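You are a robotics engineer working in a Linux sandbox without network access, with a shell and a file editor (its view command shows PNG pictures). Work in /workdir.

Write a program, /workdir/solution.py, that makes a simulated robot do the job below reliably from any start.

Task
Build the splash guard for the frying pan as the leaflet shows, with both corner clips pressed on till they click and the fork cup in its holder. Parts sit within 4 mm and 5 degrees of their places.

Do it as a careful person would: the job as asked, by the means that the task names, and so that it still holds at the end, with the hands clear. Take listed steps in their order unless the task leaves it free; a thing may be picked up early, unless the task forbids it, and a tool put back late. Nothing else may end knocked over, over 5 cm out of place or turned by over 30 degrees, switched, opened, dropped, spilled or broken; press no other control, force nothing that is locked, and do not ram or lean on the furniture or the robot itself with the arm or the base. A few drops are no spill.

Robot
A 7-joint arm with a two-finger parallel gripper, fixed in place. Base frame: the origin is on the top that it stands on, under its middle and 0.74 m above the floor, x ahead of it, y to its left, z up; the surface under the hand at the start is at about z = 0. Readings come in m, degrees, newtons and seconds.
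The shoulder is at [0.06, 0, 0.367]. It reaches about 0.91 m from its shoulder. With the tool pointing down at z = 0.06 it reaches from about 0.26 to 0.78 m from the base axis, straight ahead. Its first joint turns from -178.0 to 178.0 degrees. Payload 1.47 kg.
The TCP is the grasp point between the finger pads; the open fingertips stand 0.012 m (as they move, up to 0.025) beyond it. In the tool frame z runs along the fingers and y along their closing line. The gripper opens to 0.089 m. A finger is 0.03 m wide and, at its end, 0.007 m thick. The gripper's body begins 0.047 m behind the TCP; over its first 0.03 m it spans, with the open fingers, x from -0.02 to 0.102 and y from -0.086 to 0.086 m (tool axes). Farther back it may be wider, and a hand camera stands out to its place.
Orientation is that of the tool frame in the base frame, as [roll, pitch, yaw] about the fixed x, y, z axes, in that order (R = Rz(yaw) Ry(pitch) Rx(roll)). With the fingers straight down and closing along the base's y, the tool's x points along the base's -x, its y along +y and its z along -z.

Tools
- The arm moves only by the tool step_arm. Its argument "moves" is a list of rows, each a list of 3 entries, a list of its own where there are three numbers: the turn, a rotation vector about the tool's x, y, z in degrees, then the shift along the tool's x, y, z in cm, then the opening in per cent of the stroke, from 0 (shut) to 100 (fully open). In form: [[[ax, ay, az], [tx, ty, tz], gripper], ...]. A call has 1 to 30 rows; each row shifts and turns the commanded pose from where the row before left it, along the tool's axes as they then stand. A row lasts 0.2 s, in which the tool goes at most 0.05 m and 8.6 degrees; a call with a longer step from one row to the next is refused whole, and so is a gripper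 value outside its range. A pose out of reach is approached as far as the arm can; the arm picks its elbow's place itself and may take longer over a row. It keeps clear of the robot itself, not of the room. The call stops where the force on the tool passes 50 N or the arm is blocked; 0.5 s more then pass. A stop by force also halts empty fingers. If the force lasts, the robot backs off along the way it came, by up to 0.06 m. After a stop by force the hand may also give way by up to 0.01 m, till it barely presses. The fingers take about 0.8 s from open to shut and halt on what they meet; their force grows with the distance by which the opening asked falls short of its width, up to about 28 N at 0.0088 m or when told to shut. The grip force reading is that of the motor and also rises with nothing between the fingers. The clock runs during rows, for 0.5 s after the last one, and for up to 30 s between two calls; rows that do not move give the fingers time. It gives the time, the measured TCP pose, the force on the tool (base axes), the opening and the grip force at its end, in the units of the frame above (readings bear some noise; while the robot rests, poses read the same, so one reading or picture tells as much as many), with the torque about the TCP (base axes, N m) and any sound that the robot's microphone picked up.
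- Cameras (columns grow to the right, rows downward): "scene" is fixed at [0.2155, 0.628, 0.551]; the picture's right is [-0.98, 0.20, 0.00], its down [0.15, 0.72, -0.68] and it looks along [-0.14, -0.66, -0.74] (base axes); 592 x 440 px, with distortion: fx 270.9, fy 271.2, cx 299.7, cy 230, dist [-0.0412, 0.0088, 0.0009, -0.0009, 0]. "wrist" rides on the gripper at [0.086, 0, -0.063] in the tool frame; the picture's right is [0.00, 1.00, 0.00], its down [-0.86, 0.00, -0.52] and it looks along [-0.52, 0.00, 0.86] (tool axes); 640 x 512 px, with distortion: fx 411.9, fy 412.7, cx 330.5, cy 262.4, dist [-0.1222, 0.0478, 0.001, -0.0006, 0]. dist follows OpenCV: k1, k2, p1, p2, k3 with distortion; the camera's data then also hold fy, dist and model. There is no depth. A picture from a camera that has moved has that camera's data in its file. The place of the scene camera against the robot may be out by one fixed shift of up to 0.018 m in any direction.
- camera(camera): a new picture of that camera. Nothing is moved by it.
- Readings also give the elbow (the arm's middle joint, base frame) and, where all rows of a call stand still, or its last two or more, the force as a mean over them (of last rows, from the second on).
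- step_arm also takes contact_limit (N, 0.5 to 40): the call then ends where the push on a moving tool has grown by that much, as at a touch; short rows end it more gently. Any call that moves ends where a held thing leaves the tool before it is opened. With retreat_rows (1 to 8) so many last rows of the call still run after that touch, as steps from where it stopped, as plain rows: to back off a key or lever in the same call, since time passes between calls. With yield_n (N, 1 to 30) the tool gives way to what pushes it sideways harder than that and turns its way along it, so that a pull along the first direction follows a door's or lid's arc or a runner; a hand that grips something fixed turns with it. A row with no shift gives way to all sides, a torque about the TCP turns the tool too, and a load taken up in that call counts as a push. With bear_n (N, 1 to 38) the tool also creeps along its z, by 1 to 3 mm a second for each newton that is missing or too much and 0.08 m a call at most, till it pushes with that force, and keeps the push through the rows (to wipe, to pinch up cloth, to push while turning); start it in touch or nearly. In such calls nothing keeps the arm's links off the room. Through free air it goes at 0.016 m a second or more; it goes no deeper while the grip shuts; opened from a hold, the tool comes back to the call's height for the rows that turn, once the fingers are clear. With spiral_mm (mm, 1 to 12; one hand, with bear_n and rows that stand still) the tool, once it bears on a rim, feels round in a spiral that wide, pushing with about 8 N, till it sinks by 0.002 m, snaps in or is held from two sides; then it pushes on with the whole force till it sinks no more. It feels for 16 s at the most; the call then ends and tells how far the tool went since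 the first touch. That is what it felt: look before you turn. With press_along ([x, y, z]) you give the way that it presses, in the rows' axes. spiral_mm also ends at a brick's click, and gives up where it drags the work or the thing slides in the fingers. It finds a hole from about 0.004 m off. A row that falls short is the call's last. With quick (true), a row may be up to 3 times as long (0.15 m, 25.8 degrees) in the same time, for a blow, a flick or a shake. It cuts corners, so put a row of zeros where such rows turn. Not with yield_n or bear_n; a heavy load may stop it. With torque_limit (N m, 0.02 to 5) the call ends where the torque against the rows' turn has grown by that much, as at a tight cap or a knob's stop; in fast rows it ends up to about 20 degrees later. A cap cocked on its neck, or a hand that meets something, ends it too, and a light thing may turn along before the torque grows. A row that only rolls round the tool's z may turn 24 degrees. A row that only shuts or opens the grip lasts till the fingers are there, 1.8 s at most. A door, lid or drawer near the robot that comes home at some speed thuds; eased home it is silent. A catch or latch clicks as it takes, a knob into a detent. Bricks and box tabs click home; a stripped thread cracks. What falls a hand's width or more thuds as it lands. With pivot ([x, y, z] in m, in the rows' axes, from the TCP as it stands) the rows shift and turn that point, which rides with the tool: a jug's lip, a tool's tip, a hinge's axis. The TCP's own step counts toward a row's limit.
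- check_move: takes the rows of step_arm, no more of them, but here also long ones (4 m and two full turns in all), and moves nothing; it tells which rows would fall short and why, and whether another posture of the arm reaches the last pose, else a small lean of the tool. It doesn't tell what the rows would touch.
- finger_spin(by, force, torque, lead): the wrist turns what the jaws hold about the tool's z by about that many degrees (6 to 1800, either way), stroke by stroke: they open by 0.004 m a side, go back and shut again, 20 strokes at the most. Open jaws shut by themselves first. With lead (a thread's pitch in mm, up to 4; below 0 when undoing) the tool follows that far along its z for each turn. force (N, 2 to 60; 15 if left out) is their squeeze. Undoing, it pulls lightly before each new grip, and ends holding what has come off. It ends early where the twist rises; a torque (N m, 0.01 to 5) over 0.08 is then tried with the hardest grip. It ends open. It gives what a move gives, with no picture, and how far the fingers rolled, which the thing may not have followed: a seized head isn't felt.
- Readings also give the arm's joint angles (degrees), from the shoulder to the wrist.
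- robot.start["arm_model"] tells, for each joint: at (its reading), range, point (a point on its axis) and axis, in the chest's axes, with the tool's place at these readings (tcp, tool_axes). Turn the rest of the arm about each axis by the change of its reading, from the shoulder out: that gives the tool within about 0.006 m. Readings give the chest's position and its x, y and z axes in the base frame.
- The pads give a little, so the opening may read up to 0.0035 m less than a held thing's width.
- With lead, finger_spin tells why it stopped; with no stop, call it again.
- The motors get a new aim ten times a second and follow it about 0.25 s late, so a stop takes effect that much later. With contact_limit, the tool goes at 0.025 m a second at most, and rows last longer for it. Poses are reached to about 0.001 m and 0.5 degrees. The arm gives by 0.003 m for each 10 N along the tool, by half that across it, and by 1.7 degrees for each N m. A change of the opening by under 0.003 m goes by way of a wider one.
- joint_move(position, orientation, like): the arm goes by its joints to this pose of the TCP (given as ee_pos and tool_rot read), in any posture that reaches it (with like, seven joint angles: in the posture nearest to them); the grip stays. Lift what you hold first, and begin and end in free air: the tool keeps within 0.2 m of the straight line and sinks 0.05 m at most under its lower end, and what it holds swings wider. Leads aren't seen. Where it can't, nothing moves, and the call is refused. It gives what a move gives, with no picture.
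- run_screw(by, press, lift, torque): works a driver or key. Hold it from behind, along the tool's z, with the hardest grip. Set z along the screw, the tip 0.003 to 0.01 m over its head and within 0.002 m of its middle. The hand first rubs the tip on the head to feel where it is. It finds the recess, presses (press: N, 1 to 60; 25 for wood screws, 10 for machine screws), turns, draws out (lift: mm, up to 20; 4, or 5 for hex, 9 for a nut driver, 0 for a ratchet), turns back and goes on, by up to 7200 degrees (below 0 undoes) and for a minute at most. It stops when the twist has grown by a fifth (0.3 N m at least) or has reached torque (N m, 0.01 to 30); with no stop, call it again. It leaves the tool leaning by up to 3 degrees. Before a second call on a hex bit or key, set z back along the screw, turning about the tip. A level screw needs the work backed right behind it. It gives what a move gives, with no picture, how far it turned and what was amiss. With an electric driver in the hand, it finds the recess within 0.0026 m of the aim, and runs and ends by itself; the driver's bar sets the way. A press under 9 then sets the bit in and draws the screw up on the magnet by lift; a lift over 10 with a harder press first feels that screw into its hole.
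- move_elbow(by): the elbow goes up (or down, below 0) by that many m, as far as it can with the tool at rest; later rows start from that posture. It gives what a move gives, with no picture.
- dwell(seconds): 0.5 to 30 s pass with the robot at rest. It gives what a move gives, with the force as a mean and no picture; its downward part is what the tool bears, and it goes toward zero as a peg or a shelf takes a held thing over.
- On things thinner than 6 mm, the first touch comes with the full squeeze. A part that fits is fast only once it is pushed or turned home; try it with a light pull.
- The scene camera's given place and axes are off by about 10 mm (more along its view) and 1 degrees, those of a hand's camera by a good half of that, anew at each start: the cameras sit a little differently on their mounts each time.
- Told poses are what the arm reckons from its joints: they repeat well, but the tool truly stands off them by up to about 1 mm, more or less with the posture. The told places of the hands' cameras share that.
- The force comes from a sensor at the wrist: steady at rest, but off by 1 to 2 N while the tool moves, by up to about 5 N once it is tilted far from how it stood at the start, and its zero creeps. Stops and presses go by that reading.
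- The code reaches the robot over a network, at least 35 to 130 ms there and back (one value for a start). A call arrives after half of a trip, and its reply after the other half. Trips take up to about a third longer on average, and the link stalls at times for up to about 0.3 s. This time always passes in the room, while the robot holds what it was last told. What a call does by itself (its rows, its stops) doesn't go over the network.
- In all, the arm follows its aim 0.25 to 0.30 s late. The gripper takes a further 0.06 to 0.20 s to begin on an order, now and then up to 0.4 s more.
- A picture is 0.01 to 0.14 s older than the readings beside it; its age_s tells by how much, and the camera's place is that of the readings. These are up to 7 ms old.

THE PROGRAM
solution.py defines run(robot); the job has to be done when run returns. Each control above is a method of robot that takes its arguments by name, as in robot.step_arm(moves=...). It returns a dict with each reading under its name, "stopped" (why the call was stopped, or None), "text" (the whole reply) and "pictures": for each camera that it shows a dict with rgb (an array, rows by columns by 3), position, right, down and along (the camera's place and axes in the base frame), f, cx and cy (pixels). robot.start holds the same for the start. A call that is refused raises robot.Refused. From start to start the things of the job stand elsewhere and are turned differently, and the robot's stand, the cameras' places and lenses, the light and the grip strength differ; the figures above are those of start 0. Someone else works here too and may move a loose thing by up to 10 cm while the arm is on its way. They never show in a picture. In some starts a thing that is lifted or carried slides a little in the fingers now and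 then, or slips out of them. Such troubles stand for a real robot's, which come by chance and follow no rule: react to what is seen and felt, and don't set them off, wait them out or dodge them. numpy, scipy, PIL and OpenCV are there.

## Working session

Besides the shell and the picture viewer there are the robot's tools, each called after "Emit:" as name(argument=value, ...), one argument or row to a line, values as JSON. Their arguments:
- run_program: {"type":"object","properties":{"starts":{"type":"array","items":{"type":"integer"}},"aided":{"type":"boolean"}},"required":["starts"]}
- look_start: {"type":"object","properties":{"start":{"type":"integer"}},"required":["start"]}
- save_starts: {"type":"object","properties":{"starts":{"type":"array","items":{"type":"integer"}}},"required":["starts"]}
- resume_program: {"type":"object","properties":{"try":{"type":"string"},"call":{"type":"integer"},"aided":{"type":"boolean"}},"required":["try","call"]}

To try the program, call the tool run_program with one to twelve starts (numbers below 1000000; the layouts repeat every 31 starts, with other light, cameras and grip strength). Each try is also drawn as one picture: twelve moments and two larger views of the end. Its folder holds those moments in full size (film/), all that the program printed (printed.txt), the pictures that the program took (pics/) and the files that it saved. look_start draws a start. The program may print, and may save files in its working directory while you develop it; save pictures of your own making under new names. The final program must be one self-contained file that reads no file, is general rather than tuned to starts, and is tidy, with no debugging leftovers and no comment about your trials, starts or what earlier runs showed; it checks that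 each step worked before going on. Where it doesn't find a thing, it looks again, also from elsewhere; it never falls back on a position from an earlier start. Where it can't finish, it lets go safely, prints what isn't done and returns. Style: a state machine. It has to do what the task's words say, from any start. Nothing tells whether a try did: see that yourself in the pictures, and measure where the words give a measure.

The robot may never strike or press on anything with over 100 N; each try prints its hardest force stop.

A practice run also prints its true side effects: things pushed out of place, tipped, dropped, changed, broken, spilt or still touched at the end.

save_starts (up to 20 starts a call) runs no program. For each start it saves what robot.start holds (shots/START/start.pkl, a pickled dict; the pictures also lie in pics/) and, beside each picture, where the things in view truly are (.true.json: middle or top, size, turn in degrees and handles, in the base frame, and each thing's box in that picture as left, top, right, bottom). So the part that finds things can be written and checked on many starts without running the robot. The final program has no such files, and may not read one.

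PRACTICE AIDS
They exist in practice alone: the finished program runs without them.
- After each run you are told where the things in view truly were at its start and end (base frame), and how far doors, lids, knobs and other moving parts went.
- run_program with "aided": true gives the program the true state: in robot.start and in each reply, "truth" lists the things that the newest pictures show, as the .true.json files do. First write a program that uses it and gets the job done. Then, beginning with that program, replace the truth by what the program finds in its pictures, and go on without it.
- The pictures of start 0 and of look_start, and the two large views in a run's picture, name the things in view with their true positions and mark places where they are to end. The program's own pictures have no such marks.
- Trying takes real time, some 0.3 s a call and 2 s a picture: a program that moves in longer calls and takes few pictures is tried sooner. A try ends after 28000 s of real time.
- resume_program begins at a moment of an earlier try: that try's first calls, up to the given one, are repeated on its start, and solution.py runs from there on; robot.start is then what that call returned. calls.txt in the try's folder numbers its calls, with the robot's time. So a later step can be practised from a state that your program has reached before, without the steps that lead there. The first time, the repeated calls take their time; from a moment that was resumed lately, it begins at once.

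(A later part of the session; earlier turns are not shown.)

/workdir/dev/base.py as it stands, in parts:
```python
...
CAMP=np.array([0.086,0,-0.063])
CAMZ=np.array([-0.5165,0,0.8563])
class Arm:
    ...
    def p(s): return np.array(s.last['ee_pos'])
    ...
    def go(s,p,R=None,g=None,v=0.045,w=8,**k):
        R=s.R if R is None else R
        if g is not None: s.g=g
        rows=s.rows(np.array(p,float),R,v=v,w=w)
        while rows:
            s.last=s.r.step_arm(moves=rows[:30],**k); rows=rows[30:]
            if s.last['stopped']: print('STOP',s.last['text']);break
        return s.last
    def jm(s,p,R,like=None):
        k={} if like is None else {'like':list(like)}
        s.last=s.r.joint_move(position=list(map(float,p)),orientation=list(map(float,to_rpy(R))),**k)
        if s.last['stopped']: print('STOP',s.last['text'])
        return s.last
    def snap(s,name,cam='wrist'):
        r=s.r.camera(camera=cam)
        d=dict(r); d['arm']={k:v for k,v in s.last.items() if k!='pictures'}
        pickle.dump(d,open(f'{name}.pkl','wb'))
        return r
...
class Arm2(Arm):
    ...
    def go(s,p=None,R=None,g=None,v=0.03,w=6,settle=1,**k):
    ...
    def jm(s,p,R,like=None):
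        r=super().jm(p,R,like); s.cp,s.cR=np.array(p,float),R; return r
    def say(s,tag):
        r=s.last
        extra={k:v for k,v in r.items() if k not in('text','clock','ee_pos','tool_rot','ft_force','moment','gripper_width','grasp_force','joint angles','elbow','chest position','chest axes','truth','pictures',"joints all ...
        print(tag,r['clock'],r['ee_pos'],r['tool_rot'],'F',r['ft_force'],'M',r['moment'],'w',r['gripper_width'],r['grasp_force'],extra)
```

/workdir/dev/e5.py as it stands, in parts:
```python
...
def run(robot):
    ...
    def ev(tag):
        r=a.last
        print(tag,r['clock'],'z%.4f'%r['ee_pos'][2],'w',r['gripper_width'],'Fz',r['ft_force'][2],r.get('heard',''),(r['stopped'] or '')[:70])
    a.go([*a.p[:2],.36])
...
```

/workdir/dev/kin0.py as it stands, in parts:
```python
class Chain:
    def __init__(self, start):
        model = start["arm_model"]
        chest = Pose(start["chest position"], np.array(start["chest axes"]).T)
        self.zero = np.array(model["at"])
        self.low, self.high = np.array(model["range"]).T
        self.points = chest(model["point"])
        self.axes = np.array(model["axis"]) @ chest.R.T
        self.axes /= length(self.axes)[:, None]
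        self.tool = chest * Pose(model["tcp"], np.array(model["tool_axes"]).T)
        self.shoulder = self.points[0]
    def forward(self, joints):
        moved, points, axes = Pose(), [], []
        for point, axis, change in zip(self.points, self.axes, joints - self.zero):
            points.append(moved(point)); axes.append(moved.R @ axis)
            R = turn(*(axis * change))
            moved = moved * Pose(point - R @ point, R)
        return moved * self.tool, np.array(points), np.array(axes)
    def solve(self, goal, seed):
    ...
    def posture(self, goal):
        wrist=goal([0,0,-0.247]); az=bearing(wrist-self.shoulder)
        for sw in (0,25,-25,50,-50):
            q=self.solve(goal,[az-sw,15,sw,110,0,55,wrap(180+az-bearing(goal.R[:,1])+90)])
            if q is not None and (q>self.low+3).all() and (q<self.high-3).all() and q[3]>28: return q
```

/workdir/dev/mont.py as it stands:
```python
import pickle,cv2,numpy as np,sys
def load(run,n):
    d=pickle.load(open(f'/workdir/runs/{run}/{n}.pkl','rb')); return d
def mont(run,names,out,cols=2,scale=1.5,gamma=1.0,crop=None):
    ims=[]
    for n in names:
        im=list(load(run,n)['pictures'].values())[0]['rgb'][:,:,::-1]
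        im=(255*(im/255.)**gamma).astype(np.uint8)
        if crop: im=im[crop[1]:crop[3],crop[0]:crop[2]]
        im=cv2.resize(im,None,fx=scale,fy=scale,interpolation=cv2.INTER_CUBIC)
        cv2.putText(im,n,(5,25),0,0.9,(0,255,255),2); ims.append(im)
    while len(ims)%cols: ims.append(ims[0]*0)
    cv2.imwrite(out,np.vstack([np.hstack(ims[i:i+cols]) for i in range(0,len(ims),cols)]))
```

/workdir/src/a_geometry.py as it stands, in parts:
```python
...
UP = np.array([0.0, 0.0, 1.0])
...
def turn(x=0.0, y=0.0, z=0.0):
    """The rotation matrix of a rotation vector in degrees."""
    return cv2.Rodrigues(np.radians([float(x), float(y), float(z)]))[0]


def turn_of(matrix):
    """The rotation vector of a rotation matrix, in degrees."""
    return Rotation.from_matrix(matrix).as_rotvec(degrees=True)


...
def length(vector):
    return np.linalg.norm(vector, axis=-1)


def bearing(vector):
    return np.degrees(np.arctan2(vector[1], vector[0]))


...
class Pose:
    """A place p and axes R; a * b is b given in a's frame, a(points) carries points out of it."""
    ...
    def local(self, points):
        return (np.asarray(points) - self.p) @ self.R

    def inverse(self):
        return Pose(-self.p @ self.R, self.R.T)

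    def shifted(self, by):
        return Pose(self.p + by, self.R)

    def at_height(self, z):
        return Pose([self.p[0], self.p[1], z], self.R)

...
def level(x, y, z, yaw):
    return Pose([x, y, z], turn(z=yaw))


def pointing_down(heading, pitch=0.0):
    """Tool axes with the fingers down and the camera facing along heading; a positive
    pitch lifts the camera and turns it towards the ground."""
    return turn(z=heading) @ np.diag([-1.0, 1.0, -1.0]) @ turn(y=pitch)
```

View /workdir/pics/o.png

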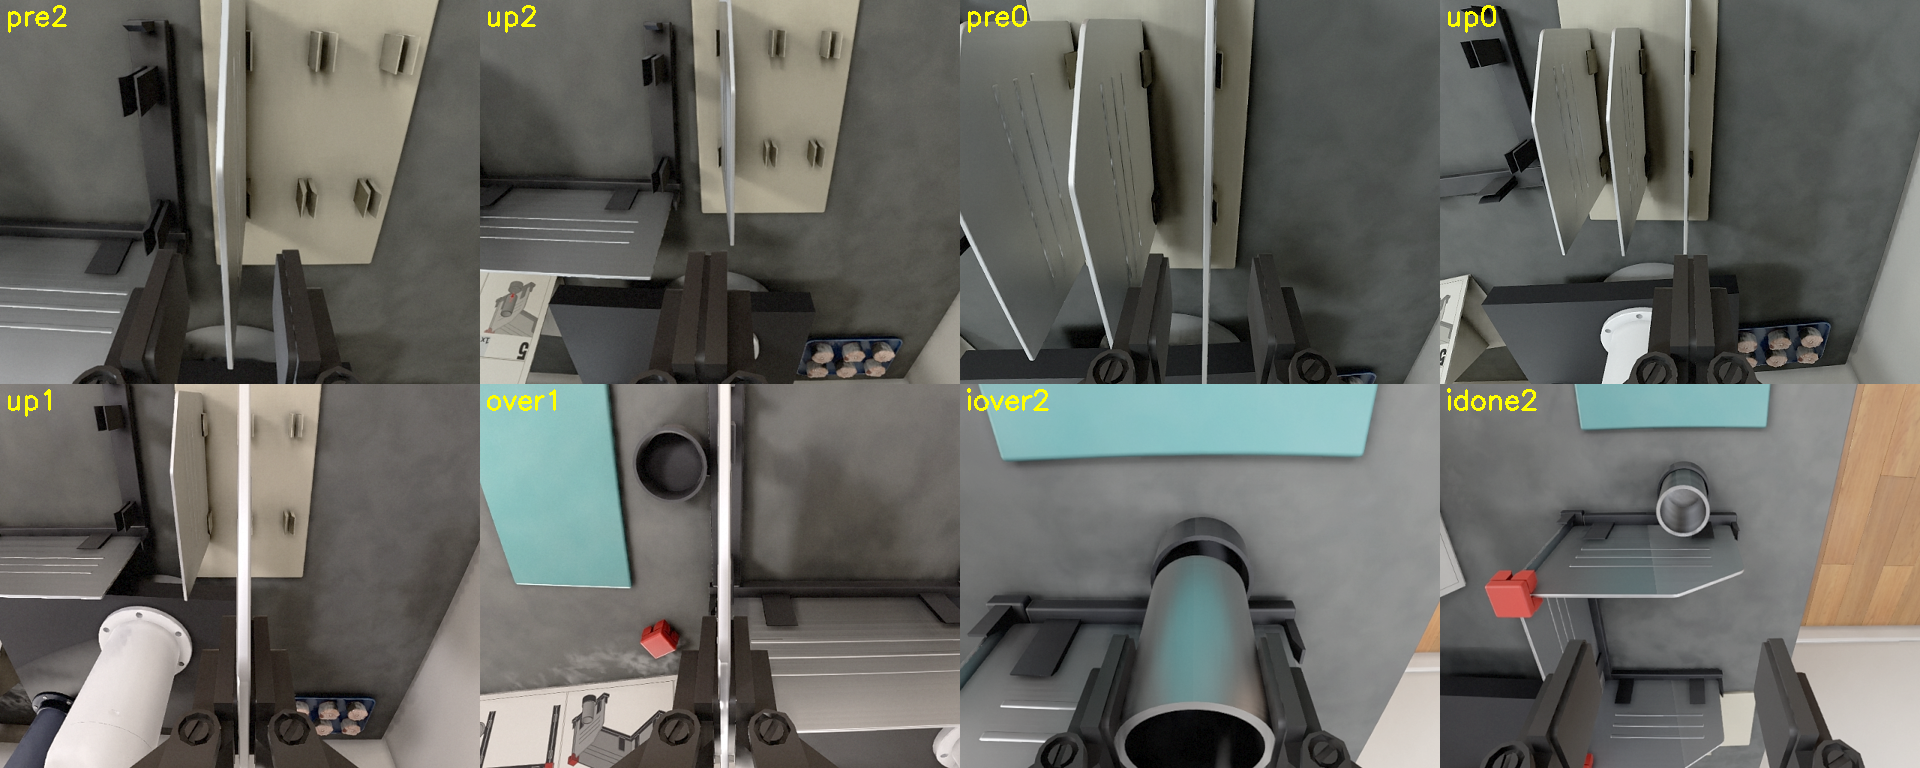

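```bash
cd /workdir; cat > dev/e6.py <<'E'
def run(robot):
    np.set_printoptions(precision=3,suppress=True,linewidth=200)
    a=Arm2(robot); ch=Chain(robot.start)
    a.go([*a.p[:2],.36]); q0=np.array(a.last['joint angles'])
    R=pointing_down(180,10); p=np.array([.33,.26,0])-R@CAMZ*.48-R@CAMP
    q=ch.posture(Pose(p,R)); print(q0,q)
    for t in np.linspace(0,1,6): print(ch.forward(q0+(q-q0)*t)[0].p)
    def jq(q,tag):
        P=ch.forward(q)[0]
        try: a.jm(P.p,P.R,like=q); print(tag,'ok',a.last['clock'],q.round(),a.last['joint angles'])
        except robot.Refused as e: print(tag,'refused',e,q.round())
    jq(q,'all')
    for t in (.25,.5,.75,1): jq(q0+(q-q0)*t,t)
    # touch the table
    g=Pose([.45,.22,.15],pointing_down(180)); jq(ch.posture(g),'over')
    for w in (0,34,100):
        a.go([.45,.22,.035],g=w); a.go([.45,.22,.005],contact_limit=3); a.say('touch'); a.go([.45,.22,.05])
    a.go([.45,.22,.3])
    # near the base
    for (x,y) in ((.216,.119),(.24,.13),(.26,.0)):
        g=Pose([x,y,.3],pointing_down(95)); q=ch.posture(g)
        if q is None: print('none');continue
        jq(q,'near'); print(robot.check_move(moves=[[[0,0,0],[0,0,22],70]])['text'], ch.posture(g.at_height(.08)))
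    for (x,y,h,pt) in ((.324,.766,250,35),(.324,.766,250,45),(.324,.766,90,-40)):
        g=Pose([x,y,.25],pointing_down(h,pt)); q=ch.posture(g)
        if q is None: print('none');continue
        jq(q,'far'); print(robot.check_move(moves=[[[0,0,0],list(g.R.T@[0,0,-22.5]),70]])['text'], ch.posture(g.at_height(.025)))
        a.snap('far%d'%pt,'scene')
E
cat src/a_geometry.py dev/base.py dev/kin0.py dev/e6.py > solution.py
```

```text
(no output)
```

Emit:
run_program(
  starts=[6],
  aided=true,
)

```text
start 6: the program ran to its end; ended at 40 s after 32 calls; force stops 0; side effects: none; picture: runs/009_start6/film.png
truly, at the start (base frame, m): splash guard foot middle [0.248, 0.272, 0.033], turned -85.0 degrees; wide guard panel middle [0.304, -0.091, 0.083], turned -2.0 degrees; guard wing middle [0.306, -0.036, 0.083], turned 178.0 degrees; guard wing middle [0.308, 0.019, 0.083], turned 178.0 degrees; fork cup middle [0.137, 0.676, 0.043], turned -89.0 degrees; corner clip middle [0.324, 0.766, 0.012], turned 18.0 degrees; corner clip middle [0.45, 0.374, 0.012], turned -25.0 degrees; slotted panel board middle [0.306, -0.039, 0.019], turned 88.0 degrees
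truly, at the end (base frame, m): splash guard foot middle [0.248, 0.272, 0.033], turned -85.0 degrees; wide guard panel middle [0.304, -0.091, 0.083], turned -2.0 degrees; guard wing middle [0.308, 0.019, 0.083], turned 178.0 degrees; fork cup middle [0.137, 0.676, 0.043], turned -89.0 degrees; corner clip middle [0.324, 0.766, 0.012], turned 18.0 degrees; teal clip board middle [0.331, 0.545, 0.004], turned 92.0 degrees; checked tea towel middle [0.305, 1.138, 0.002], its own corners [[0.172, 0.979, 0.001], [0.464, 0.978, 0.001], [0.385, 1.053, 0.002], [0.12, 1.163, 0.001]], 65% lying open
2.8, 11.1, 46.7, 116.5, -20.1, 68.8, -50.0]
0.75 ok 6.8 [ 12.   0.  24. 120. -14.  64.  -4.] [6.8, 0.2, 29.2, 120.1, -13.9, 64.3, -4.0]
1 ok 8.6 [ 38. -11.   0. 124.  -7.  60.  41.] [36.0, -11.0, 2.0, 123.7, -7.1, 59.5, 41.3]
over ok 9.9 [ 29.  13.   0. 133.   0.  33.  29.] [30.5, 13.3, -1.1, 133.2, 0.7, 33.5, 29.0]
touch 13.0 [0.4501, 0.2199, 0.0243] [179.8, 0.2, -0.1] F [-0.5, -0.7, 0.6] M [0.08, -0.03, 0.01] w 0.0 22.7 {'stopped': "stopped in row 2: the force on the tool changed by as much as was asked; the commanded pose now lies on the row's line, as far along as the tool got", 'stopped in row 2': "the force on the tool changed by as much as was asked; the commanded pose now lies on the row's line, as far along as the tool got"}
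touch 16.4 [0.4497, 0.22, 0.025] [180.0, 0.0, -0.1] F [-0.2, -0.8, 1.6] M [0.08, 0.0, 0.02] w 0.03 0.1 {'stopped': "stopped in row 2: the force on the tool changed by as much as was asked; the commanded pose now lies on the row's line, as far along as the tool got", 'stopped in row 2': "the force on the tool changed by as much as was asked; the commanded pose now lies on the row's line, as far along as the tool got"}
touch 20.9 [0.4507, 0.2203, 0.0124] [180.0, 0.1, -0.1] F [-0.2, -1.2, 1.1] M [0.13, -0.02, 0.01] w 0.0884 0.4 {'stopped': "stopped in row 2: the force on the tool changed by as much as was asked; the commanded pose now lies on the row's line, as far along as the tool got", 'stopped in row 2': "the force on the tool changed by as much as was asked; the commanded pose now lies on the row's line, as far along as the tool got"}
near ok 27.4 [ 37. -61.   0. 165.   0.  76. 122.] [34.5, -61.6, 2.3, 165.4, 2.2, 75.8, 120.2]
every row is in reach None
near ok 28.5 [ 36. -53.   0. 162.   0.  71. 121.] [33.5, -53.4, 1.9, 162.3, 1.8, 71.0, 119.2]
every row is in reach [ 35.864  -2.26    0.    177.6    -0.021   4.662 120.886]
near ok 30.2 [  0. -60.   0. 165.   0.  75.  85.] [-1.4, -59.8, 0.7, 164.7, 1.0, 75.2, 83.8]
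every row is in reach None
far ok 34.1 [71. 54.  0. 64. -1. 27.  2.] [70.7, 53.7, 0.5, 63.6, -1.6, 27.9, 2.1]
every row is in reach [70.944 83.14   0.    47.866 -2.201 14.003  2.91 ]
far ok 36.3 [71. 51.  0. 75. -4.  9.  4.] [71.6, 50.8, -0.9, 75.5, -2.4, 8.7, 3.5]
every row is in reach [ 68.677  83.247   0.     54.213 -21.893  -2.627  20.938]
far ok 39.9 [ 70.  53.   0.  66.  30.  26. 136.] [70.7, 53.2, -2.0, 65.5, 33.0, 26.8, 135.1]
every row is in reach [ 71.005  83.79    0.     45.62   45.481  17.078 121.04 ]
```

```bash
cd /workdir; head -12 runs/009_start6/printed.txt | cut -c1-200; python3 -c "
import sys; sys.path.insert(0,'dev')
from mont import *
mont('009_start6',['far35','far-40'],'pics/m0.png',cols=2,scale=1.2,gamma=0.8)
"
```

```text
[ -67.5   33.6   97.9  109.6  -34.1   78.  -140. ] [ 37.912 -10.926   0.    123.617  -7.106  59.578  41.096]
[0.521 0.115 0.36 ]
[0.491 0.164 0.29 ]
[0.468 0.188 0.264]
[0.456 0.208 0.277]
[0.445 0.233 0.319]
[0.429 0.26  0.371]
all refused it found no way there; nothing moved [ 38. -11.   0. 124.  -7.  60.  41.]
0.25 ok 3.4 [-41.  22.  73. 113. -27.  73. -95.] [-40.4, 21.4, 72.2, 113.3, -26.3, 72.9, -95.5]
0.5 ok 5.1 [-15.  11.  49. 117. -21.  69. -49.] [-12.8, 11.1, 46.7, 116.5, -20.1, 68.8, -50.0]
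0.75 ok 6.8 [ 12.   0.  24. 120. -14.  64.  -4.] [6.8, 0.2, 29.2, 120.1, -13.9, 64.3, -4.0]
1 ok 8.6 [ 38. -11.   0. 124.  -7.  60.  41.] [36.0, -11.0, 2.0, 123.7, -7.1, 59.5, 41.3]
```

View /workdir/runs/009_start6/film.png

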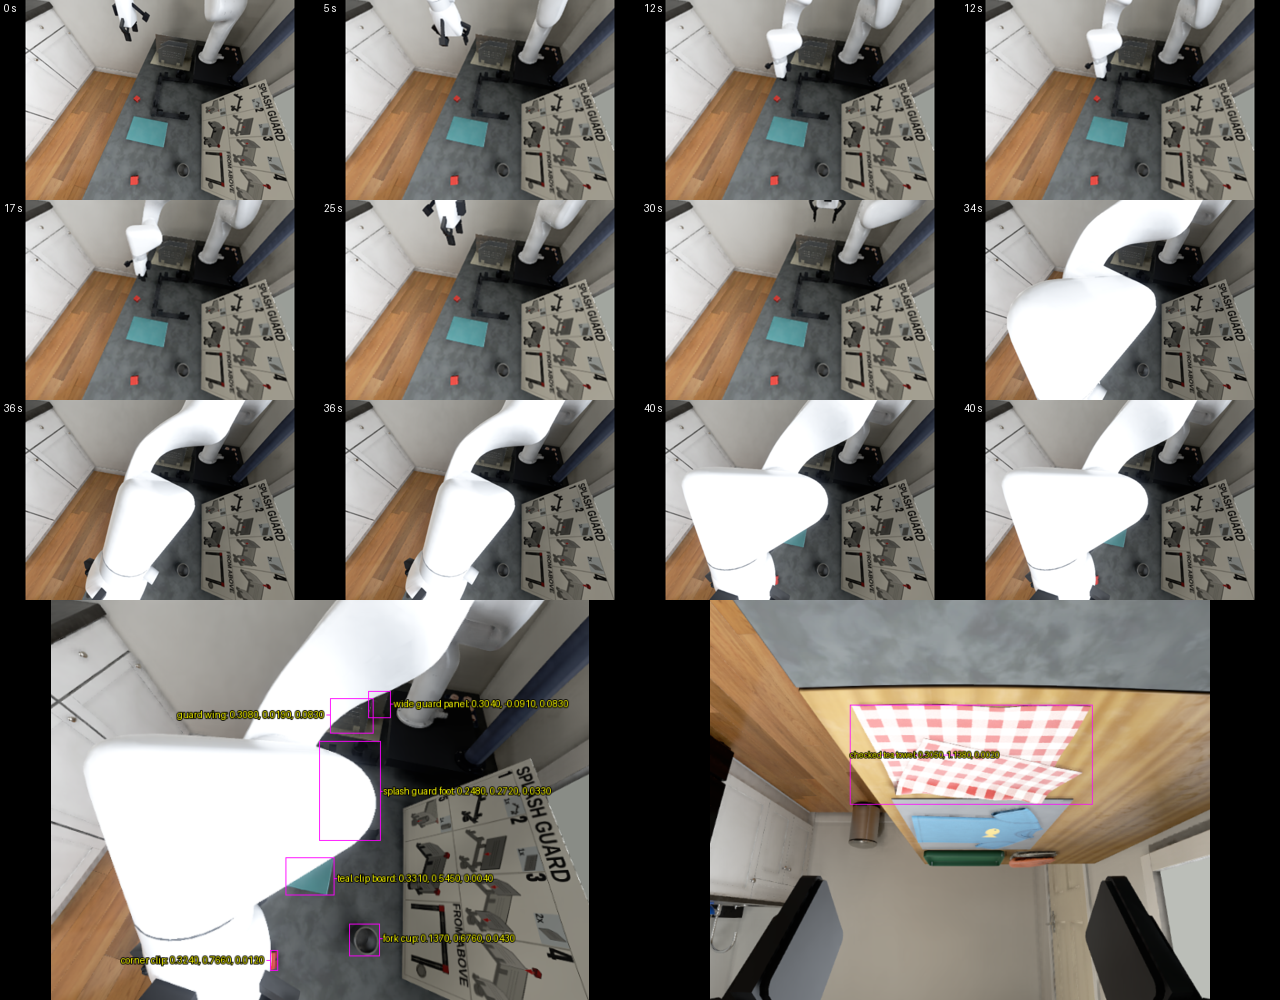

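```bash
cd /workdir; cat > src/b_shapes.py <<'E'


# -------------------------------------------------------------------------------- shapes

def box(x, y, z):
    return np.array(list(itertools.product(x, y, z)), float)


def prism(profile, half_width):
    """The corners of an (x, z) profile drawn out along y."""
    return np.array([[x, y, z] for x, z in profile for y in (-half_width, half_width)])


def circle(radius, z, count=48):
    """Points on a level circle, and its direction at each."""
    a = np.linspace(0, 2 * np.pi, count, endpoint=False)
    return (np.c_[radius * np.cos(a), radius * np.sin(a), np.full(count, z)],
            np.c_[-np.sin(a), np.cos(a), np.zeros(count)])


def drum(radius, low, high):
    return np.vstack([circle(radius, z, 24)[0] for z in (low, high)])


class Shape:
    """A thing made of convex pieces: points along its edges, and what it hides."""

    def __init__(self, pieces, spacing, smooth=(), rims=()):
        self.corners = np.vstack([*pieces, *smooth])
        self.hulls = [np.unique(ConvexHull(piece).equations.round(7), axis=0)
                      for piece in [*pieces, *smooth]]
        edges = [edge for piece in pieces for edge in self._edges(piece, spacing)] + list(rims)
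        self.points, self.directions = (np.vstack(part) for part in zip(*edges))

    @staticmethod
    def _edges(piece, spacing):
        hull = ConvexHull(piece)
        for i, k in itertools.product(range(len(hull.simplices)), range(3)):
            j = hull.neighbors[i, k]
            a, b = piece[np.delete(hull.simplices[i], k)]
            count = int(length(b - a) / spacing)
            if j > i and count > 1 and hull.equations[i, :3] @ hull.equations[j, :3] < 0.999:
                along = (np.arange(count)[:, None] + 0.5) / count
                yield a + along * (b - a), np.tile((b - a) / length(b - a), (count, 1))

    def edges(self, eye):
        return self.points, self.directions

    def hides(self, points, eye):
        hidden = np.zeros(len(points), bool)
        for hull in self.hulls:
            inside = -(points @ hull[:, :3].T + hull[:, 3] + 3e-4)
            towards = (eye - points) @ hull[:, :3].T + 1e-12
            crossing = inside / towards
            enters = np.where(towards < 0, crossing, 0).max(1)
            hidden |= np.where(towards > 0, crossing, 1).min(1) > np.maximum(enters, 0)
        return hidden


class CupShape(Shape):
    """An open tube, whose side outline depends on where it is seen from."""

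    def __init__(self):
        half = CUP_HEIGHT / 2
        rims = [circle(CUP_RADIUS, half), circle(CUP_RADIUS - 0.003, half),
                circle(CUP_RADIUS, -half)]
        super().__init__([], 0, [drum(CUP_RADIUS, -half, half)], rims)

    def edges(self, eye):
        aside = np.degrees(np.arccos(CUP_RADIUS / max(length(eye[:2]), CUP_RADIUS)))
        side = np.c_[np.full(24, CUP_RADIUS), np.zeros(24), np.linspace(-0.038, 0.038, 24)]
        sides = [side @ turn(z=bearing(eye) + sign * aside).T for sign in (-1, 1)]
        return np.vstack([self.points, *sides]), np.vstack([self.directions, np.tile(UP, (48, 1))])


# The foot's frame: origin on the table under the middle of the wide panel's slot, x along
# the arms towards the open end, y towards the cup holder.  Loose parts have theirs in the
# middle; a wing's x points to its cut corner.
PANEL_HEIGHT, WIDE_LENGTH, WING_LENGTH = 0.150, 0.290, 0.188
CLIP_WIDTH, CLIP_HEIGHT = 0.030, 0.024
CUP_RADIUS, CUP_HEIGHT = 0.024, 0.085
ARM_Y, JAW_TOP, RING_TOP = 0.135, 0.0655, 0.032
RING = np.array([0.1354, 0.1791, 0.0])
RACK_PITCH, BOARD_TOP = 0.055, 0.008
LEAFLET_LEAN = turn(y=-36)


def foot_shape():
    jaw = [(0.0019, 0.016), (0.006, 0.016), (0.006, JAW_TOP), (0.005, JAW_TOP), (0.0019, 0.06)]
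    stop = prism([(0, 0.016), (0.0054, 0.016), (0.0054, 0.0454), (0.004, 0.0454), (0, 0.0358)],
                 0.006)
    pieces = [box((-0.0134, 0.0134), (-0.1526, 0.1526), (0, 0.0157))]
    for side in (-1, 1):
        y = side * ARM_Y
        pieces += [box((0.0134, 0.1982), (y - 0.0133, y + 0.0133), (0, 0.015)),
                   stop + [0.1914, y, 0], (stop[:, [1, 0, 2]] + [0, 0.1464, 0]) * [1, side, 1]]
        for face in (-1, 1):
            pieces.append(prism(jaw, 0.0139) * [face, 1, 1] + [0, side * 0.085, 0])
            pieces += [prism(jaw, 0.0118)[:, [1, 0, 2]] * [1, face, 1] + [x, y, 0]
                       for x in (0.0401, 0.1552)]
    rims = [(points + RING, along) for points, along in
            (circle(0.0292, RING_TOP), circle(0.0262, RING_TOP))]
    return Shape(pieces, 0.004, [drum(0.0292, 0, RING_TOP) + RING], rims)


def panel_shape(span, cut=(0.0, 0.0)):
    x, z = span / 2, PANEL_HEIGHT / 2
    profile = {(-x, z), (x - cut[0], z), (x, z - cut[1]), (x, -z), (-x, -z)}
    return Shape([prism(sorted(profile), 0.0015)], 0.004)


def clip_shape():
    w, h = CLIP_WIDTH / 2, CLIP_HEIGHT / 2
    leg = np.vstack([box((0.002, w), (0.002, w), (-0.007, 0.002)),
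                     box((0.005, w), (0.005, w), (-h,))])
    legs = [leg * [x, y, 1] for x in (-1, 1) for y in (-1, 1)]
    return Shape([box((-w, w), (-w, w), (0.002, h)), *legs], 0.002)


def board_shape(x, y):
    return Shape([box((-x / 2, x / 2), (-y / 2, y / 2), (0, BOARD_TOP))], 0.005)


FOOT, CLIP, CUP = foot_shape(), clip_shape(), CupShape()
WIDE, WING = panel_shape(WIDE_LENGTH), panel_shape(WING_LENGTH, (0.060, 0.040))
RACK, MAT = board_shape(0.310, 0.170), board_shape(0.200, 0.130)
LEAFLET = Shape([box((-0.002, 0), (-0.21, 0.21), (0, 0.327)) @ LEAFLET_LEAN.T], 0.008)
E
cat > src/c_vision.py <<'E'


# -------------------------------------------------------------------------------- vision

CAMERA = Pose([0.0861, 0, -0.0635], Rotation.from_matrix(
    np.array([[0, 1, 0], [-0.8563, 0, -0.5165], [-0.5165, 0, 0.8563]]).T).as_matrix())
AREA = np.array([[-0.12, -0.42], [0.66, 0.93]])     # the part of the counter that is searched
CELL = 0.003


def tip_reach(width):
    """How far the fingertips stand beyond the TCP at this opening."""
    return 0.0247 - 0.0127 * (max(width - 0.012, 0) / 0.0767) ** 2.3


class View:
    """One wrist picture, with the camera's told pose and the correction of its mount."""

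    def __init__(self, picture, told, mount, width):
        self.told, self.eye = told, told * mount
        self.focal = np.array([picture["f"], picture["fy"]])
        self.centre = np.array([picture["cx"], picture["cy"]])
        self.dist = np.array(picture["dist"], float)
        self.colour = np.log(cv2.GaussianBlur(picture["rgb"].astype(np.float32), (0, 0), 0.7) + 15)
        self.grey = self.colour.mean(2)
        self.red = self.colour[..., 0] - self.colour[..., 1]
        self.slopes = np.dstack([cv2.Sobel(layer, -1, *order) / 8
                                 for layer in (self.grey, 0.5 * self.red)
                                 for order in ((1, 0), (0, 1))])
        self.faint = max(0.012, 2.5 * float(np.median(np.abs(self.slopes[..., :2]))))
        self.open = self._clear_of_fingers(width)
        self.maps = {}

    @property
    def tool(self):
        return self.told * CAMERA.inverse()

    def _clear_of_fingers(self, width):
        mask = np.zeros(self.grey.shape, np.uint8)
        mask[4:-4, 4:-4] = 1
        y, tip = width / 2, tip_reach(width)
        for side in (-1, 1):
            for piece in (box((-0.016, 0.018), (y - 0.001, y + 0.013), (-0.03, tip + 0.001)),
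                          box((-0.016, 0.020), (y - 0.005, y + 0.030), (-0.045, tip - 0.037))):
                pixels = self.project(self.tool(piece * [1, side, 1]))
                cv2.fillConvexPoly(mask, cv2.convexHull(pixels.astype(np.int32)), 0)
        return mask

    def project(self, points):
        q = self.eye.local(points)
        xy = q[..., :2] / np.maximum(q[..., 2:], 1e-3)
        x, y = xy[..., 0], xy[..., 1]
        r2 = np.minimum(x * x + y * y, 3.0)
        k1, k2, p1, p2, k3 = self.dist
        gain = 1 + r2 * (k1 + r2 * (k2 + r2 * k3))
        bent = np.stack([x * gain + 2 * p1 * x * y + p2 * (r2 + 2 * x * x),
                         y * gain + p1 * (r2 + 2 * y * y) + 2 * p2 * x * y], -1)
        return np.clip(bent * self.focal + self.centre, -2000, 2000)

    @staticmethod
    def sample(layer, pixels):
        pixels = pixels.astype(np.float32).reshape(-1, pixels.shape[-2], 2)
        return cv2.remap(layer, pixels, None, cv2.INTER_LINEAR)

    def from_above(self, layer, z, cell):
        """A layer of the picture laid on the plane at height z, and where that is seen."""
        x, y = (np.arange(low + CELL / 2, high, CELL) for low, high in AREA.T)
        pixels = self.project(np.stack(np.meshgrid(x, y, [z], indexing="ij"), -1)[:, :, 0])
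        scale = round(CELL / cell)
        pixels = cv2.resize(pixels.astype(np.float32), None, fx=scale, fy=scale)
        return self.sample(layer, pixels), self.sample(self.open, pixels)

    def edge_map(self, z):
        """Edges on the plane at height z as complex numbers of twice their direction."""
        if z not in self.maps:
            grey, seen = self.from_above(self.grey, z, CELL / 3)
            slope = (cv2.Sobel(grey, -1, 0, 1) + 1j * cv2.Sobel(grey, -1, 1, 0)) / 8
            field = -slope ** 2 / (np.abs(slope) ** 2 + (2 * self.faint) ** 2) * seen
            layers = cv2.GaussianBlur(np.dstack([field.real, field.imag, seen]), (0, 0), 2.5)
            self.maps[z] = layers[1::3, 1::3].astype(np.float32)
        return self.maps[z]

    def outline(self, shape, pose, others=()):
        """The shape's edge points that this picture shows: in its frame, as pixels, normals."""
        eye = pose.local(self.eye.p)
        points, directions = shape.edges(eye)
        pixels = self.project(pose(points))
        along = self.project(pose(points + 1e-3 * directions)) - pixels
        scale = self.focal[0] * 1e-3 / length(points - eye)
        keep = (self.sample(self.open, pixels)[0] > 0) & (length(along) > 0.3 * scale)
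        keep[keep] = ~shape.hides(points[keep], eye)
        for other, place in others:
            keep[keep] = ~other.hides(place.local(pose(points[keep])), place.local(self.eye.p))
        normals = along[keep, ::-1] * [-1, 1] / length(along[keep])[:, None]
        return points[keep], pixels[keep], normals

    def nearest_edges(self, pixels, normals, radius):
        """For each pixel: how far along its normal a like-turned edge lies, and if any does."""
        steps = np.arange(-radius - 0.5, radius + 0.6, 0.5)
        n, t = normals[:, None], normals[:, None, ::-1] * [-1, 1]
        slopes = sum(self.sample(self.slopes, pixels[:, None] + steps[:, None] * n + k * t)
                     for k in (-1.5, 0, 1.5)).reshape(len(pixels), len(steps), 2, 2) / 3
        across, along = (np.abs((slopes * d[:, :, None]).sum(-1)).max(-1) for d in (n, t))
        before, here, after = across[:, :-2], across[:, 1:-1], across[:, 2:]
        peak = (here >= before) & (here > after) & (here > self.faint + 1.5 * along[:, 1:-1])
        merit = peak * np.sqrt(np.minimum(here, 0.2)) * np.exp(-1.4 * (steps[1:-1] / radius) ** 2)
        best = np.arange(len(pixels)), merit.argmax(1)
        bend = np.minimum(before[best] - 2 * here[best] + after[best], -1e-9)
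        shift = np.clip(0.25 * (before[best] - after[best]) / bend, -0.5, 0.5)
        return steps[1:-1][best[1]] + shift, peak[best]

    def matches(self, shape, pose, radius, others=()):
        """Edge points of the shape with the pixel and normal of the edge found for each."""
        points, pixels, normals = self.outline(shape, pose, others)
        if len(points) < 8:
            return points[:0], pixels[:0], normals[:0], 0
        offset, found = self.nearest_edges(pixels, normals, radius)
        pixels = pixels + offset[:, None] * normals
        return points[found], pixels[found], normals[found], len(points)


def support(shape, pose, views, others=(), least=25):
    """The share of the shape's visible edges that the pictures bear out."""
    found, shown = np.sum([(len(match[0]), match[3]) for match in
                           (view.matches(shape, pose, 1.5, others) for view in views)], axis=0)
    return found / max(shown, least)


def robust_step(misses, count, scale, offset, spread):
    """One Gauss-Newton step on pixel misses, with the prior offset ~ N(0, spread)."""
    miss = misses(np.zeros(count))
    slope = np.stack([misses(0.01 * unit * spread) - miss for unit in np.eye(count)], 1) / 0.01
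    step = np.zeros(count)
    for _ in range(5):
        weight = 0.15 / (1 + ((miss + slope @ step) / scale) ** 2)
        step = -np.linalg.solve(slope.T @ (slope * weight[:, None]) + np.eye(count),
                                slope.T @ (weight * miss) + offset / spread)
    return step * spread


def nudged(pose, change):
    return Pose(pose.p + change[:3], turn(*change[3:]) @ pose.R)


FLAT = np.array([0.02, 0.02, 1e-6, 1e-3, 1e-3, 10])     # how far a fit may move: m, degrees
FREE = np.array([0.02, 0.02, 0.01, 8, 8, 10])


def fit(shape, guess, views, spread, others=(), radii=(8, 5, 3, 2), axes=np.eye(3)):
    """The pose near guess at which the shape lies on the pictures' edges.  spread tells how
    far it may shift along and turn about each of the axes."""
    both = np.kron(np.eye(2), axes)
    offset = np.zeros(6)
    for radius in radii:
        found = [view.matches(shape, nudged(guess, both @ offset), radius, others)[:3]
                 for view in views]

        def misses(step):
            pose = nudged(guess, both @ (offset + step))
            return np.concatenate([((view.project(pose(points)) - pixels) * normals).sum(1)
                                   for view, (points, pixels, normals) in zip(views, found)])

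        offset = offset + robust_step(misses, 6, radius / 3, offset, np.asarray(spread))
    return nudged(guess, both @ offset)


def best_fit(shape, guesses, views, spread, others=(), **options):
    """The best-supported of the fits that begin at the guesses, with its support."""
    poses = [fit(shape, guess, views, spread, others, **options) for guess in guesses]
    return max(((pose, support(shape, pose, views, others)) for pose in poses),
               key=lambda pair: pair[1], default=(None, 0.0))


def calibrate(foot, views):
    """The camera's mount and the foot's pose that agree with pictures from several sides."""
    spread = np.array([0.02, 0.02, 1e-4, 1e-3, 1e-3, 5] + [0.005] * 3 + [0.6] * 3)
    offset = np.zeros(12)

    def apply(change):
        mount = nudged(Pose(), change[6:])
        for view in views:
            view.eye = view.told * mount
        return nudged(foot, change[:6]), mount

    for radius in (16, 14, 12, 10, 8, 6, 4, 3, 2, 2):
        pose = apply(offset)[0]
        found = [view.matches(FOOT, pose, radius)[:3] for view in views]

        def misses(step):
            pose = apply(offset + step)[0]
            return np.concatenate([((view.project(pose(points)) - pixels) * normals).sum(1)
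                                   for view, (points, pixels, normals) in zip(views, found)])

        offset += robust_step(misses, 12, radius / 3, offset, spread)
    for view in views:
        view.maps.clear()
    return apply(offset)


def level_edges(shape, heights):
    """The shape's level edges at these heights, as a template for sweep."""
    flat = np.abs(shape.directions[:, 2]) < 0.1
    chosen = [flat & (np.abs(shape.points[:, 2] - z) < 0.001) for z in heights]
    return [(z, shape.points[pick], shape.directions[pick]) for z, pick in zip(heights, chosen)]


def sweep(template, views, yaws, count, within=None):
    """The likeliest (x, y, yaw) of a template of level edges anywhere on the counter."""
    middle = np.vstack([points for _, points, _ in template]).mean(0) * [1, 1, 0]
    half = int(max(length((points - middle)[:, :2]).max() for _, points, _ in template) / CELL) + 2
    maps = [sum(view.edge_map(z) for view in views) for z, _, _ in template]
    maps = [layers[..., :2] / (layers[..., 2:] + 0.5) for layers in maps]
    best, best_yaw = (np.zeros(maps[0].shape[:2], np.float32) for _ in range(2))
    for yaw in yaws:
        R, score = turn(z=yaw), 0
        for (_, points, directions), field in zip(template, maps):
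            i, j = (np.round((points - middle) @ R.T / CELL).astype(int) + half).T[:2]
            twice = 2 * np.radians(bearing((directions @ R.T).T))
            for part, values in enumerate((np.cos(twice), np.sin(twice))):
                kernel = np.zeros((2 * half + 1,) * 2, np.float32)
                np.add.at(kernel, (i, j), values)
                score = score + cv2.filter2D(field[..., part], -1, kernel,
                                             borderType=cv2.BORDER_CONSTANT)
        best_yaw[score > best] = yaw
        best = np.maximum(best, score)
    peaks = np.argwhere((best == cv2.dilate(best, np.ones((5, 5)))) & (best > 0))
    places = []
    for i, j in peaks[np.argsort(-best[tuple(peaks.T)])]:
        place = level(*(AREA[0] + CELL * np.array([i + 0.5, j + 0.5])), 0, best_yaw[i, j])
        if within is None or within(place.p):
            places.append(place * Pose(-middle))
        if len(places) == count:
            break
    return places
E
cat > dev/off.py <<'E'
import pickle,glob,os,time,sys
for f in sorted(glob.glob('/workdir/src/[a-y]_*.py')): exec(compile(open(f).read(),f,'exec'))
np.set_printoptions(precision=2,suppress=True,linewidth=200)
def ld(run,n,mount=Pose(),skew=np.zeros(3)):
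    d=pickle.load(open(f'/workdir/runs/{run}/{n}.pkl','rb')); p=d['pictures']['wrist']
    told=Pose(p['position']-skew,Rotation.from_matrix(np.array([p['right'],p['down'],p['along']]).T).as_matrix())
    v=View(p,told,mount,d['arm']['gripper_width']); v.rgb=p['rgb']; v.truth=d.get('truth',[]); v.name=n; v.arm=d['arm']; return v
def tr(views,name):
    out={}
    for v in views:
        for t in v.truth:
            if t['name']==name: out[tuple(t['centre'])]=t
    return list(out.values())
def overlay(v,items,scale=1.5,gamma=.7,others=()):
    im=cv2.resize((255*(v.rgb[:,:,::-1]/255.)**gamma).astype(np.uint8),None,fx=scale,fy=scale,interpolation=cv2.INTER_CUBIC)
    for shape,pose in items:
        if pose is None: continue
        P,px,n=v.outline(shape,pose,others)
        if len(P)==0: continue
        ok=v.nearest_edges(px,n,1.5)[1]
        for q,o in zip(np.round((px+.5)*scale-.5).astype(int),ok): cv2.circle(im,(int(q[0]),int(q[1])),1,(0,255,0) if o else (255,0,255),-1)
    cv2.putText(im,v.name,(5,25),0,.8,(0,255,255),2)
    return im
def tile(ims,cols,out='/workdir/pics/o.png'):
    ims=list(ims)
    while len(ims)%cols: ims.append(ims[0]*0)
    cv2.imwrite(out,np.vstack([np.hstack(ims[i:i+cols]) for i in range(0,len(ims),cols)]))
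E
cat > dev/t1.py <<'E'
exec(open('/workdir/dev/off.py').read())
for s in (0,2,3,4,5):
    run=f'008_start{s}'; V={n:ld(run,n) for n in 's0 s1 s2 s4 s5 s6 s7'.split()}
    t=time.time()
    c=sweep(level_edges(FOOT,(0.0155,RING_TOP,JAW_TOP)),[V['s0']],range(0,360,3),4)
    t1=time.time()
    fits=[best_fit(FOOT,[g],[V['s0']],[.02,.02,.005,.6,.6,10]) for g in c]
    print(s,[(f[0].p[:2]*1000,round(f[0].yaw),round(f[1],2)) for f in fits],round(t1-t,1),round(time.time()-t1,1))
    g=max(fits,key=lambda f:f[1])[0]; vs=[V[n] for n in 's0 s1 s4 s5'.split()]
    foot,mount=calibrate(level(*g.p[:2],0,g.yaw),vs); T=tr(vs,'splash guard foot')[0]
    print('   ',foot([.0925,.0277,0])*1000,round(foot.yaw+90,2),T['centre'],T['yaw'],mount.p*1000,turn_of(mount.R),[round(support(FOOT,foot,[v]),2) for v in vs],[round(support(FOOT,foot.shifted([.02,.02,0]),[v]),2) for v in vs],[round(v.faint,3) for v in vs])
    for v in V.values(): v.eye=v.told*mount
    al=list(V.values())
    for shape,name in ((RACK,'slotted panel board'),(MAT,'teal clip board')):
        t=time.time(); c=sweep(level_edges(shape,(BOARD_TOP,)),al,range(0,180,3),3)
        fits=[best_fit(shape,[g],al,FLAT) for g in c]
        print('   ',name,[(f[0].p[:2]*1000,round(f[0].yaw),round(f[1],2)) for f in fits],[(t['centre'],t['yaw']) for t in tr(al,name)],round(time.time()-t,1))
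    c=sweep([(0.089,*circle(0.0225,0))],al,[0],4)
    fits=[best_fit(CUP,[g.at_height(.046)],al,FREE) for g in c]
    print('    cup',[(f[0].p*1000,round(f[0].tilt),round(f[1],2)) for f in fits],[(t['centre']) for t in tr(al,'fork cup')])
tile([overlay(V[n],[(FOOT,foot),(CUP,fits[0][0])],scale=1) for n in 's0 s1 s2 s4 s6 s7'.split()],3)
E
python3 dev/t1.py
```

```text
0 [(array([261.79, 207.96]), 0, np.float64(0.76)), (array([267.2 , 191.85]), -9, np.float64(0.31)), (array([281.48, 183.38]), 0, np.float64(0.29)), (array([424.8 , 318.65]), -90, np.float64(0.21))] 3.6 0.2
    [348.82 228.69   0.01] 89.47 [0.35, 0.228, 0.033] 90.0 [ 7.15 -0.15 10.74] [-0.2  -0.02  0.47] [np.float64(0.74), np.float64(0.77), np.float64(0.79), np.float64(0.81)] [np.float64(0.15), np.float64(0.16), np.float64(0.23), np.float64(0.15)] [0.015, 0.017, 0.016, 0.015]
    slotted panel board [(array([379.9, -62.3]), 2, np.float64(0.64)), (array([378.74, -40.  ]), 3, np.float64(0.42)), (array([380.68, -91.42]), 2, np.float64(0.42))] [([0.381, -0.063, 0.019], 92.0)] 0.9
    teal clip board [(array([371.27, 507.73]), 0, np.float64(0.91)), (array([369.82, 377.81]), -1, np.float64(0.51)), (array([339.45, 508.02]), -1, np.float64(0.56))] [([0.37, 0.508, 0.004], 90.0)] 0.9
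    cup [(array([514.75, 415.65,  43.64]), 1, np.float64(0.91)), (array([ 65.09, 289.4 ,  44.49]), 2, np.float64(0.41)), (array([ -42.91, -280.21,   48.23]), 2, np.float64(0.37)), (array([ -47.14, -180.31,   43.56]), 2, np.float64(0.39))] [[0.514, 0.417, 0.043]]
2 [(array([218.14, 218.09]), -9, np.float64(0.78)), (array([404.72, 188.27]), 171, np.float64(0.37)), (array([442.37, 457.5 ]), 171, np.float64(0.29)), (array([277.65, 173.74]), 10, np.float64(0.23))] 3.9 0.3
    [314.28 226.47  -0.  ] 80.44 [0.312, 0.227, 0.033] 80.0 [ 1.26 -1.07  1.47] [0.09 0.31 0.25] [np.float64(0.81), np.float64(0.8), np.float64(0.85), np.float64(0.82)] [np.float64(0.17), np.float64(0.17), np.float64(0.22), np.float64(0.14)] [0.012, 0.012, 0.012, 0.012]
    slotted panel board [(array([303.22, -76.53]), 178, np.float64(0.69)), (array([ 301.9 , -106.13]), 178, np.float64(0.53)), (array([262.45, -74.81]), 177, np.float64(0.46))] [([0.301, -0.076, 0.019], 87.0)] 1.0
    teal clip board [(array([339.57, 515.92]), 1, np.float64(0.96)), (array([315.69, 385.8 ]), 1, np.float64(0.43)), (array([348.29, 386.17]), 1, np.float64(0.46))] [([0.337, 0.516, 0.004], 91.0)] 1.0
    cup [(array([193.27, 586.83,  44.16]), 1, np.float64(0.91)), (array([ -79.78, -299.44,   41.12]), 2, np.float64(0.35)), (array([ -93.96, -238.17,   38.71]), 1, np.float64(0.39)), (array([ -34.85, -285.2 ,   46.39]), 2, np.float64(0.4))] [[0.192, 0.587, 0.043]]
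3 [(array([176.9, 160.4]), 2, np.float64(0.8)), (array([154.92, 175.62]), -5, np.float64(0.43)), (array([336.98, -18.53]), 93, np.float64(0.29)), (array([341.36, 294.85]), -87, np.float64(0.27))] 3.7 0.3
    [264.28 188.11   0.01] 92.22 [0.264, 0.189, 0.033] 92.0 [ 0.08  2.56 -3.21] [-0.31  0.4   0.08] [np.float64(0.8), np.float64(0.76), np.float64(0.84), np.float64(0.81)] [np.float64(0.21), np.float64(0.17), np.float64(0.21), np.float64(0.15)] [0.016, 0.016, 0.016, 0.015]
    slotted panel board [(array([ 270.47, -130.68]), 3, np.float64(0.75)), (array([239.22, 112.01]), 91, np.float64(0.36)), (array([ 314.5 , -128.39]), 3, np.float64(0.57))] [([0.271, -0.131, 0.019], 93.0)] 1.0
    teal clip board [(array([269.63, 457.07]), 0, np.float64(0.94)), (array([ 324.41, -108.41]), 3, np.float64(0.59)), (array([ 215.03, -113.69]), 3, np.float64(0.5))] [([0.27, 0.458, 0.004], 90.0)] 0.8
    cup [(array([427.58, 478.03,  42.6 ]), 1, np.float64(0.95)), (array([-26.5 , 530.8 ,  46.75]), 6, np.float64(0.48)), (array([329.59, 327.5 ,  44.49]), 3, np.float64(0.29)), (array([ -74.74, -232.35,   47.98]), 4, np.float64(0.37))] [[0.427, 0.48, 0.043]]
4 [(array([266.58, 254.32]), 1, np.float64(0.86)), (array([270.83, 227.52]), 0, np.float64(0.32)), (array([408.58, 379.07]), -90, np.float64(0.37)), (array([291.44, 223.54]), -1, np.float64(0.27))] 3.9 0.3
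    [367.16 281.51  -0.  ] 91.38 [0.367, 0.282, 0.033] 92.0 [-0.5  -3.58 -5.32] [ 0.48  0.38 -0.1 ] [np.float64(0.87), np.float64(0.81), np.float64(0.85), np.float64(0.87)] [np.float64(0.17), np.float64(0.17), np.float64(0.24), np.float64(0.16)] [0.012, 0.013, 0.012, 0.012]
    slotted panel board [(array([346.58, -28.58]), 175, np.float64(0.77)), (array([373.31, 212.32]), 91, np.float64(0.42)), (array([410.16, -34.55]), 175, np.float64(0.53))] [([0.348, -0.028, 0.019], 85.0)] 0.9
    teal clip board [(array([378.21, 557.86]), 4, np.float64(0.88)), (array([383.6 , 428.06]), 3, np.float64(0.49)), (array([403.31, -14.35]), 175, np.float64(0.56))] [([0.377, 0.559, 0.004], 94.0)] 0.9
    cup [(array([287.2 , 576.7 ,  49.77]), 2, np.float64(0.87)), (array([ 62.85, 335.12,  44.5 ]), 7, np.float64(0.47)), (array([ -42.15, -154.65,   47.12]), 4, np.float64(0.44)), (array([375.14, 676.22,  45.66]), 8, np.float64(0.25))] [[0.286, 0.578, 0.051]]
5 [(array([201.82, 298.84]), 1, np.float64(0.8)), (array([232.14, 264.93]), 3, np.float64(0.25)), (array([218.36, 267.88]), 1, np.float64(0.29)), (array([367.52, 402.64]), -89, np.float64(0.19))] 3.6 0.3
    [296.13 320.85   0.01] 90.62 [0.296, 0.322, 0.033] 91.0 [ 3.83 -1.1  -3.65] [0.02 0.4  0.29] [np.float64(0.81), np.float64(0.82), np.float64(0.83), np.float64(0.88)] [np.float64(0.21), np.float64(0.17), np.float64(0.22), np.float64(0.14)] [0.012, 0.012, 0.012, 0.012]
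    slotted panel board [(array([320.1 ,  19.41]), 4, np.float64(0.75)), (array([304.73, 259.5 ]), 93, np.float64(0.46)), (array([318.3 ,  48.17]), 4, np.float64(0.46))] [([0.32, 0.02, 0.019], 93.0)] 1.0
    teal clip board [(array([323.72, 602.45]), 1, np.float64(0.96)), (array([312.65, 472.19]), 1, np.float64(0.4)), (array([346.96, 472.98]), 1, np.float64(0.37))] [([0.324, 0.603, 0.004], 91.0)] 0.9
    cup [(array([384.81, 607.47,  50.71]), 0, np.float64(0.87)), (array([ -38.69, -158.82,   38.7 ]), 3, np.float64(0.34)), (array([-104.81, -151.03,   34.46]), 6, np.float64(0.49)), (array([ -87.95, -208.9 ,   42.22]), 2, np.float64(0.36))] [[0.385, 0.608, 0.051]]
```

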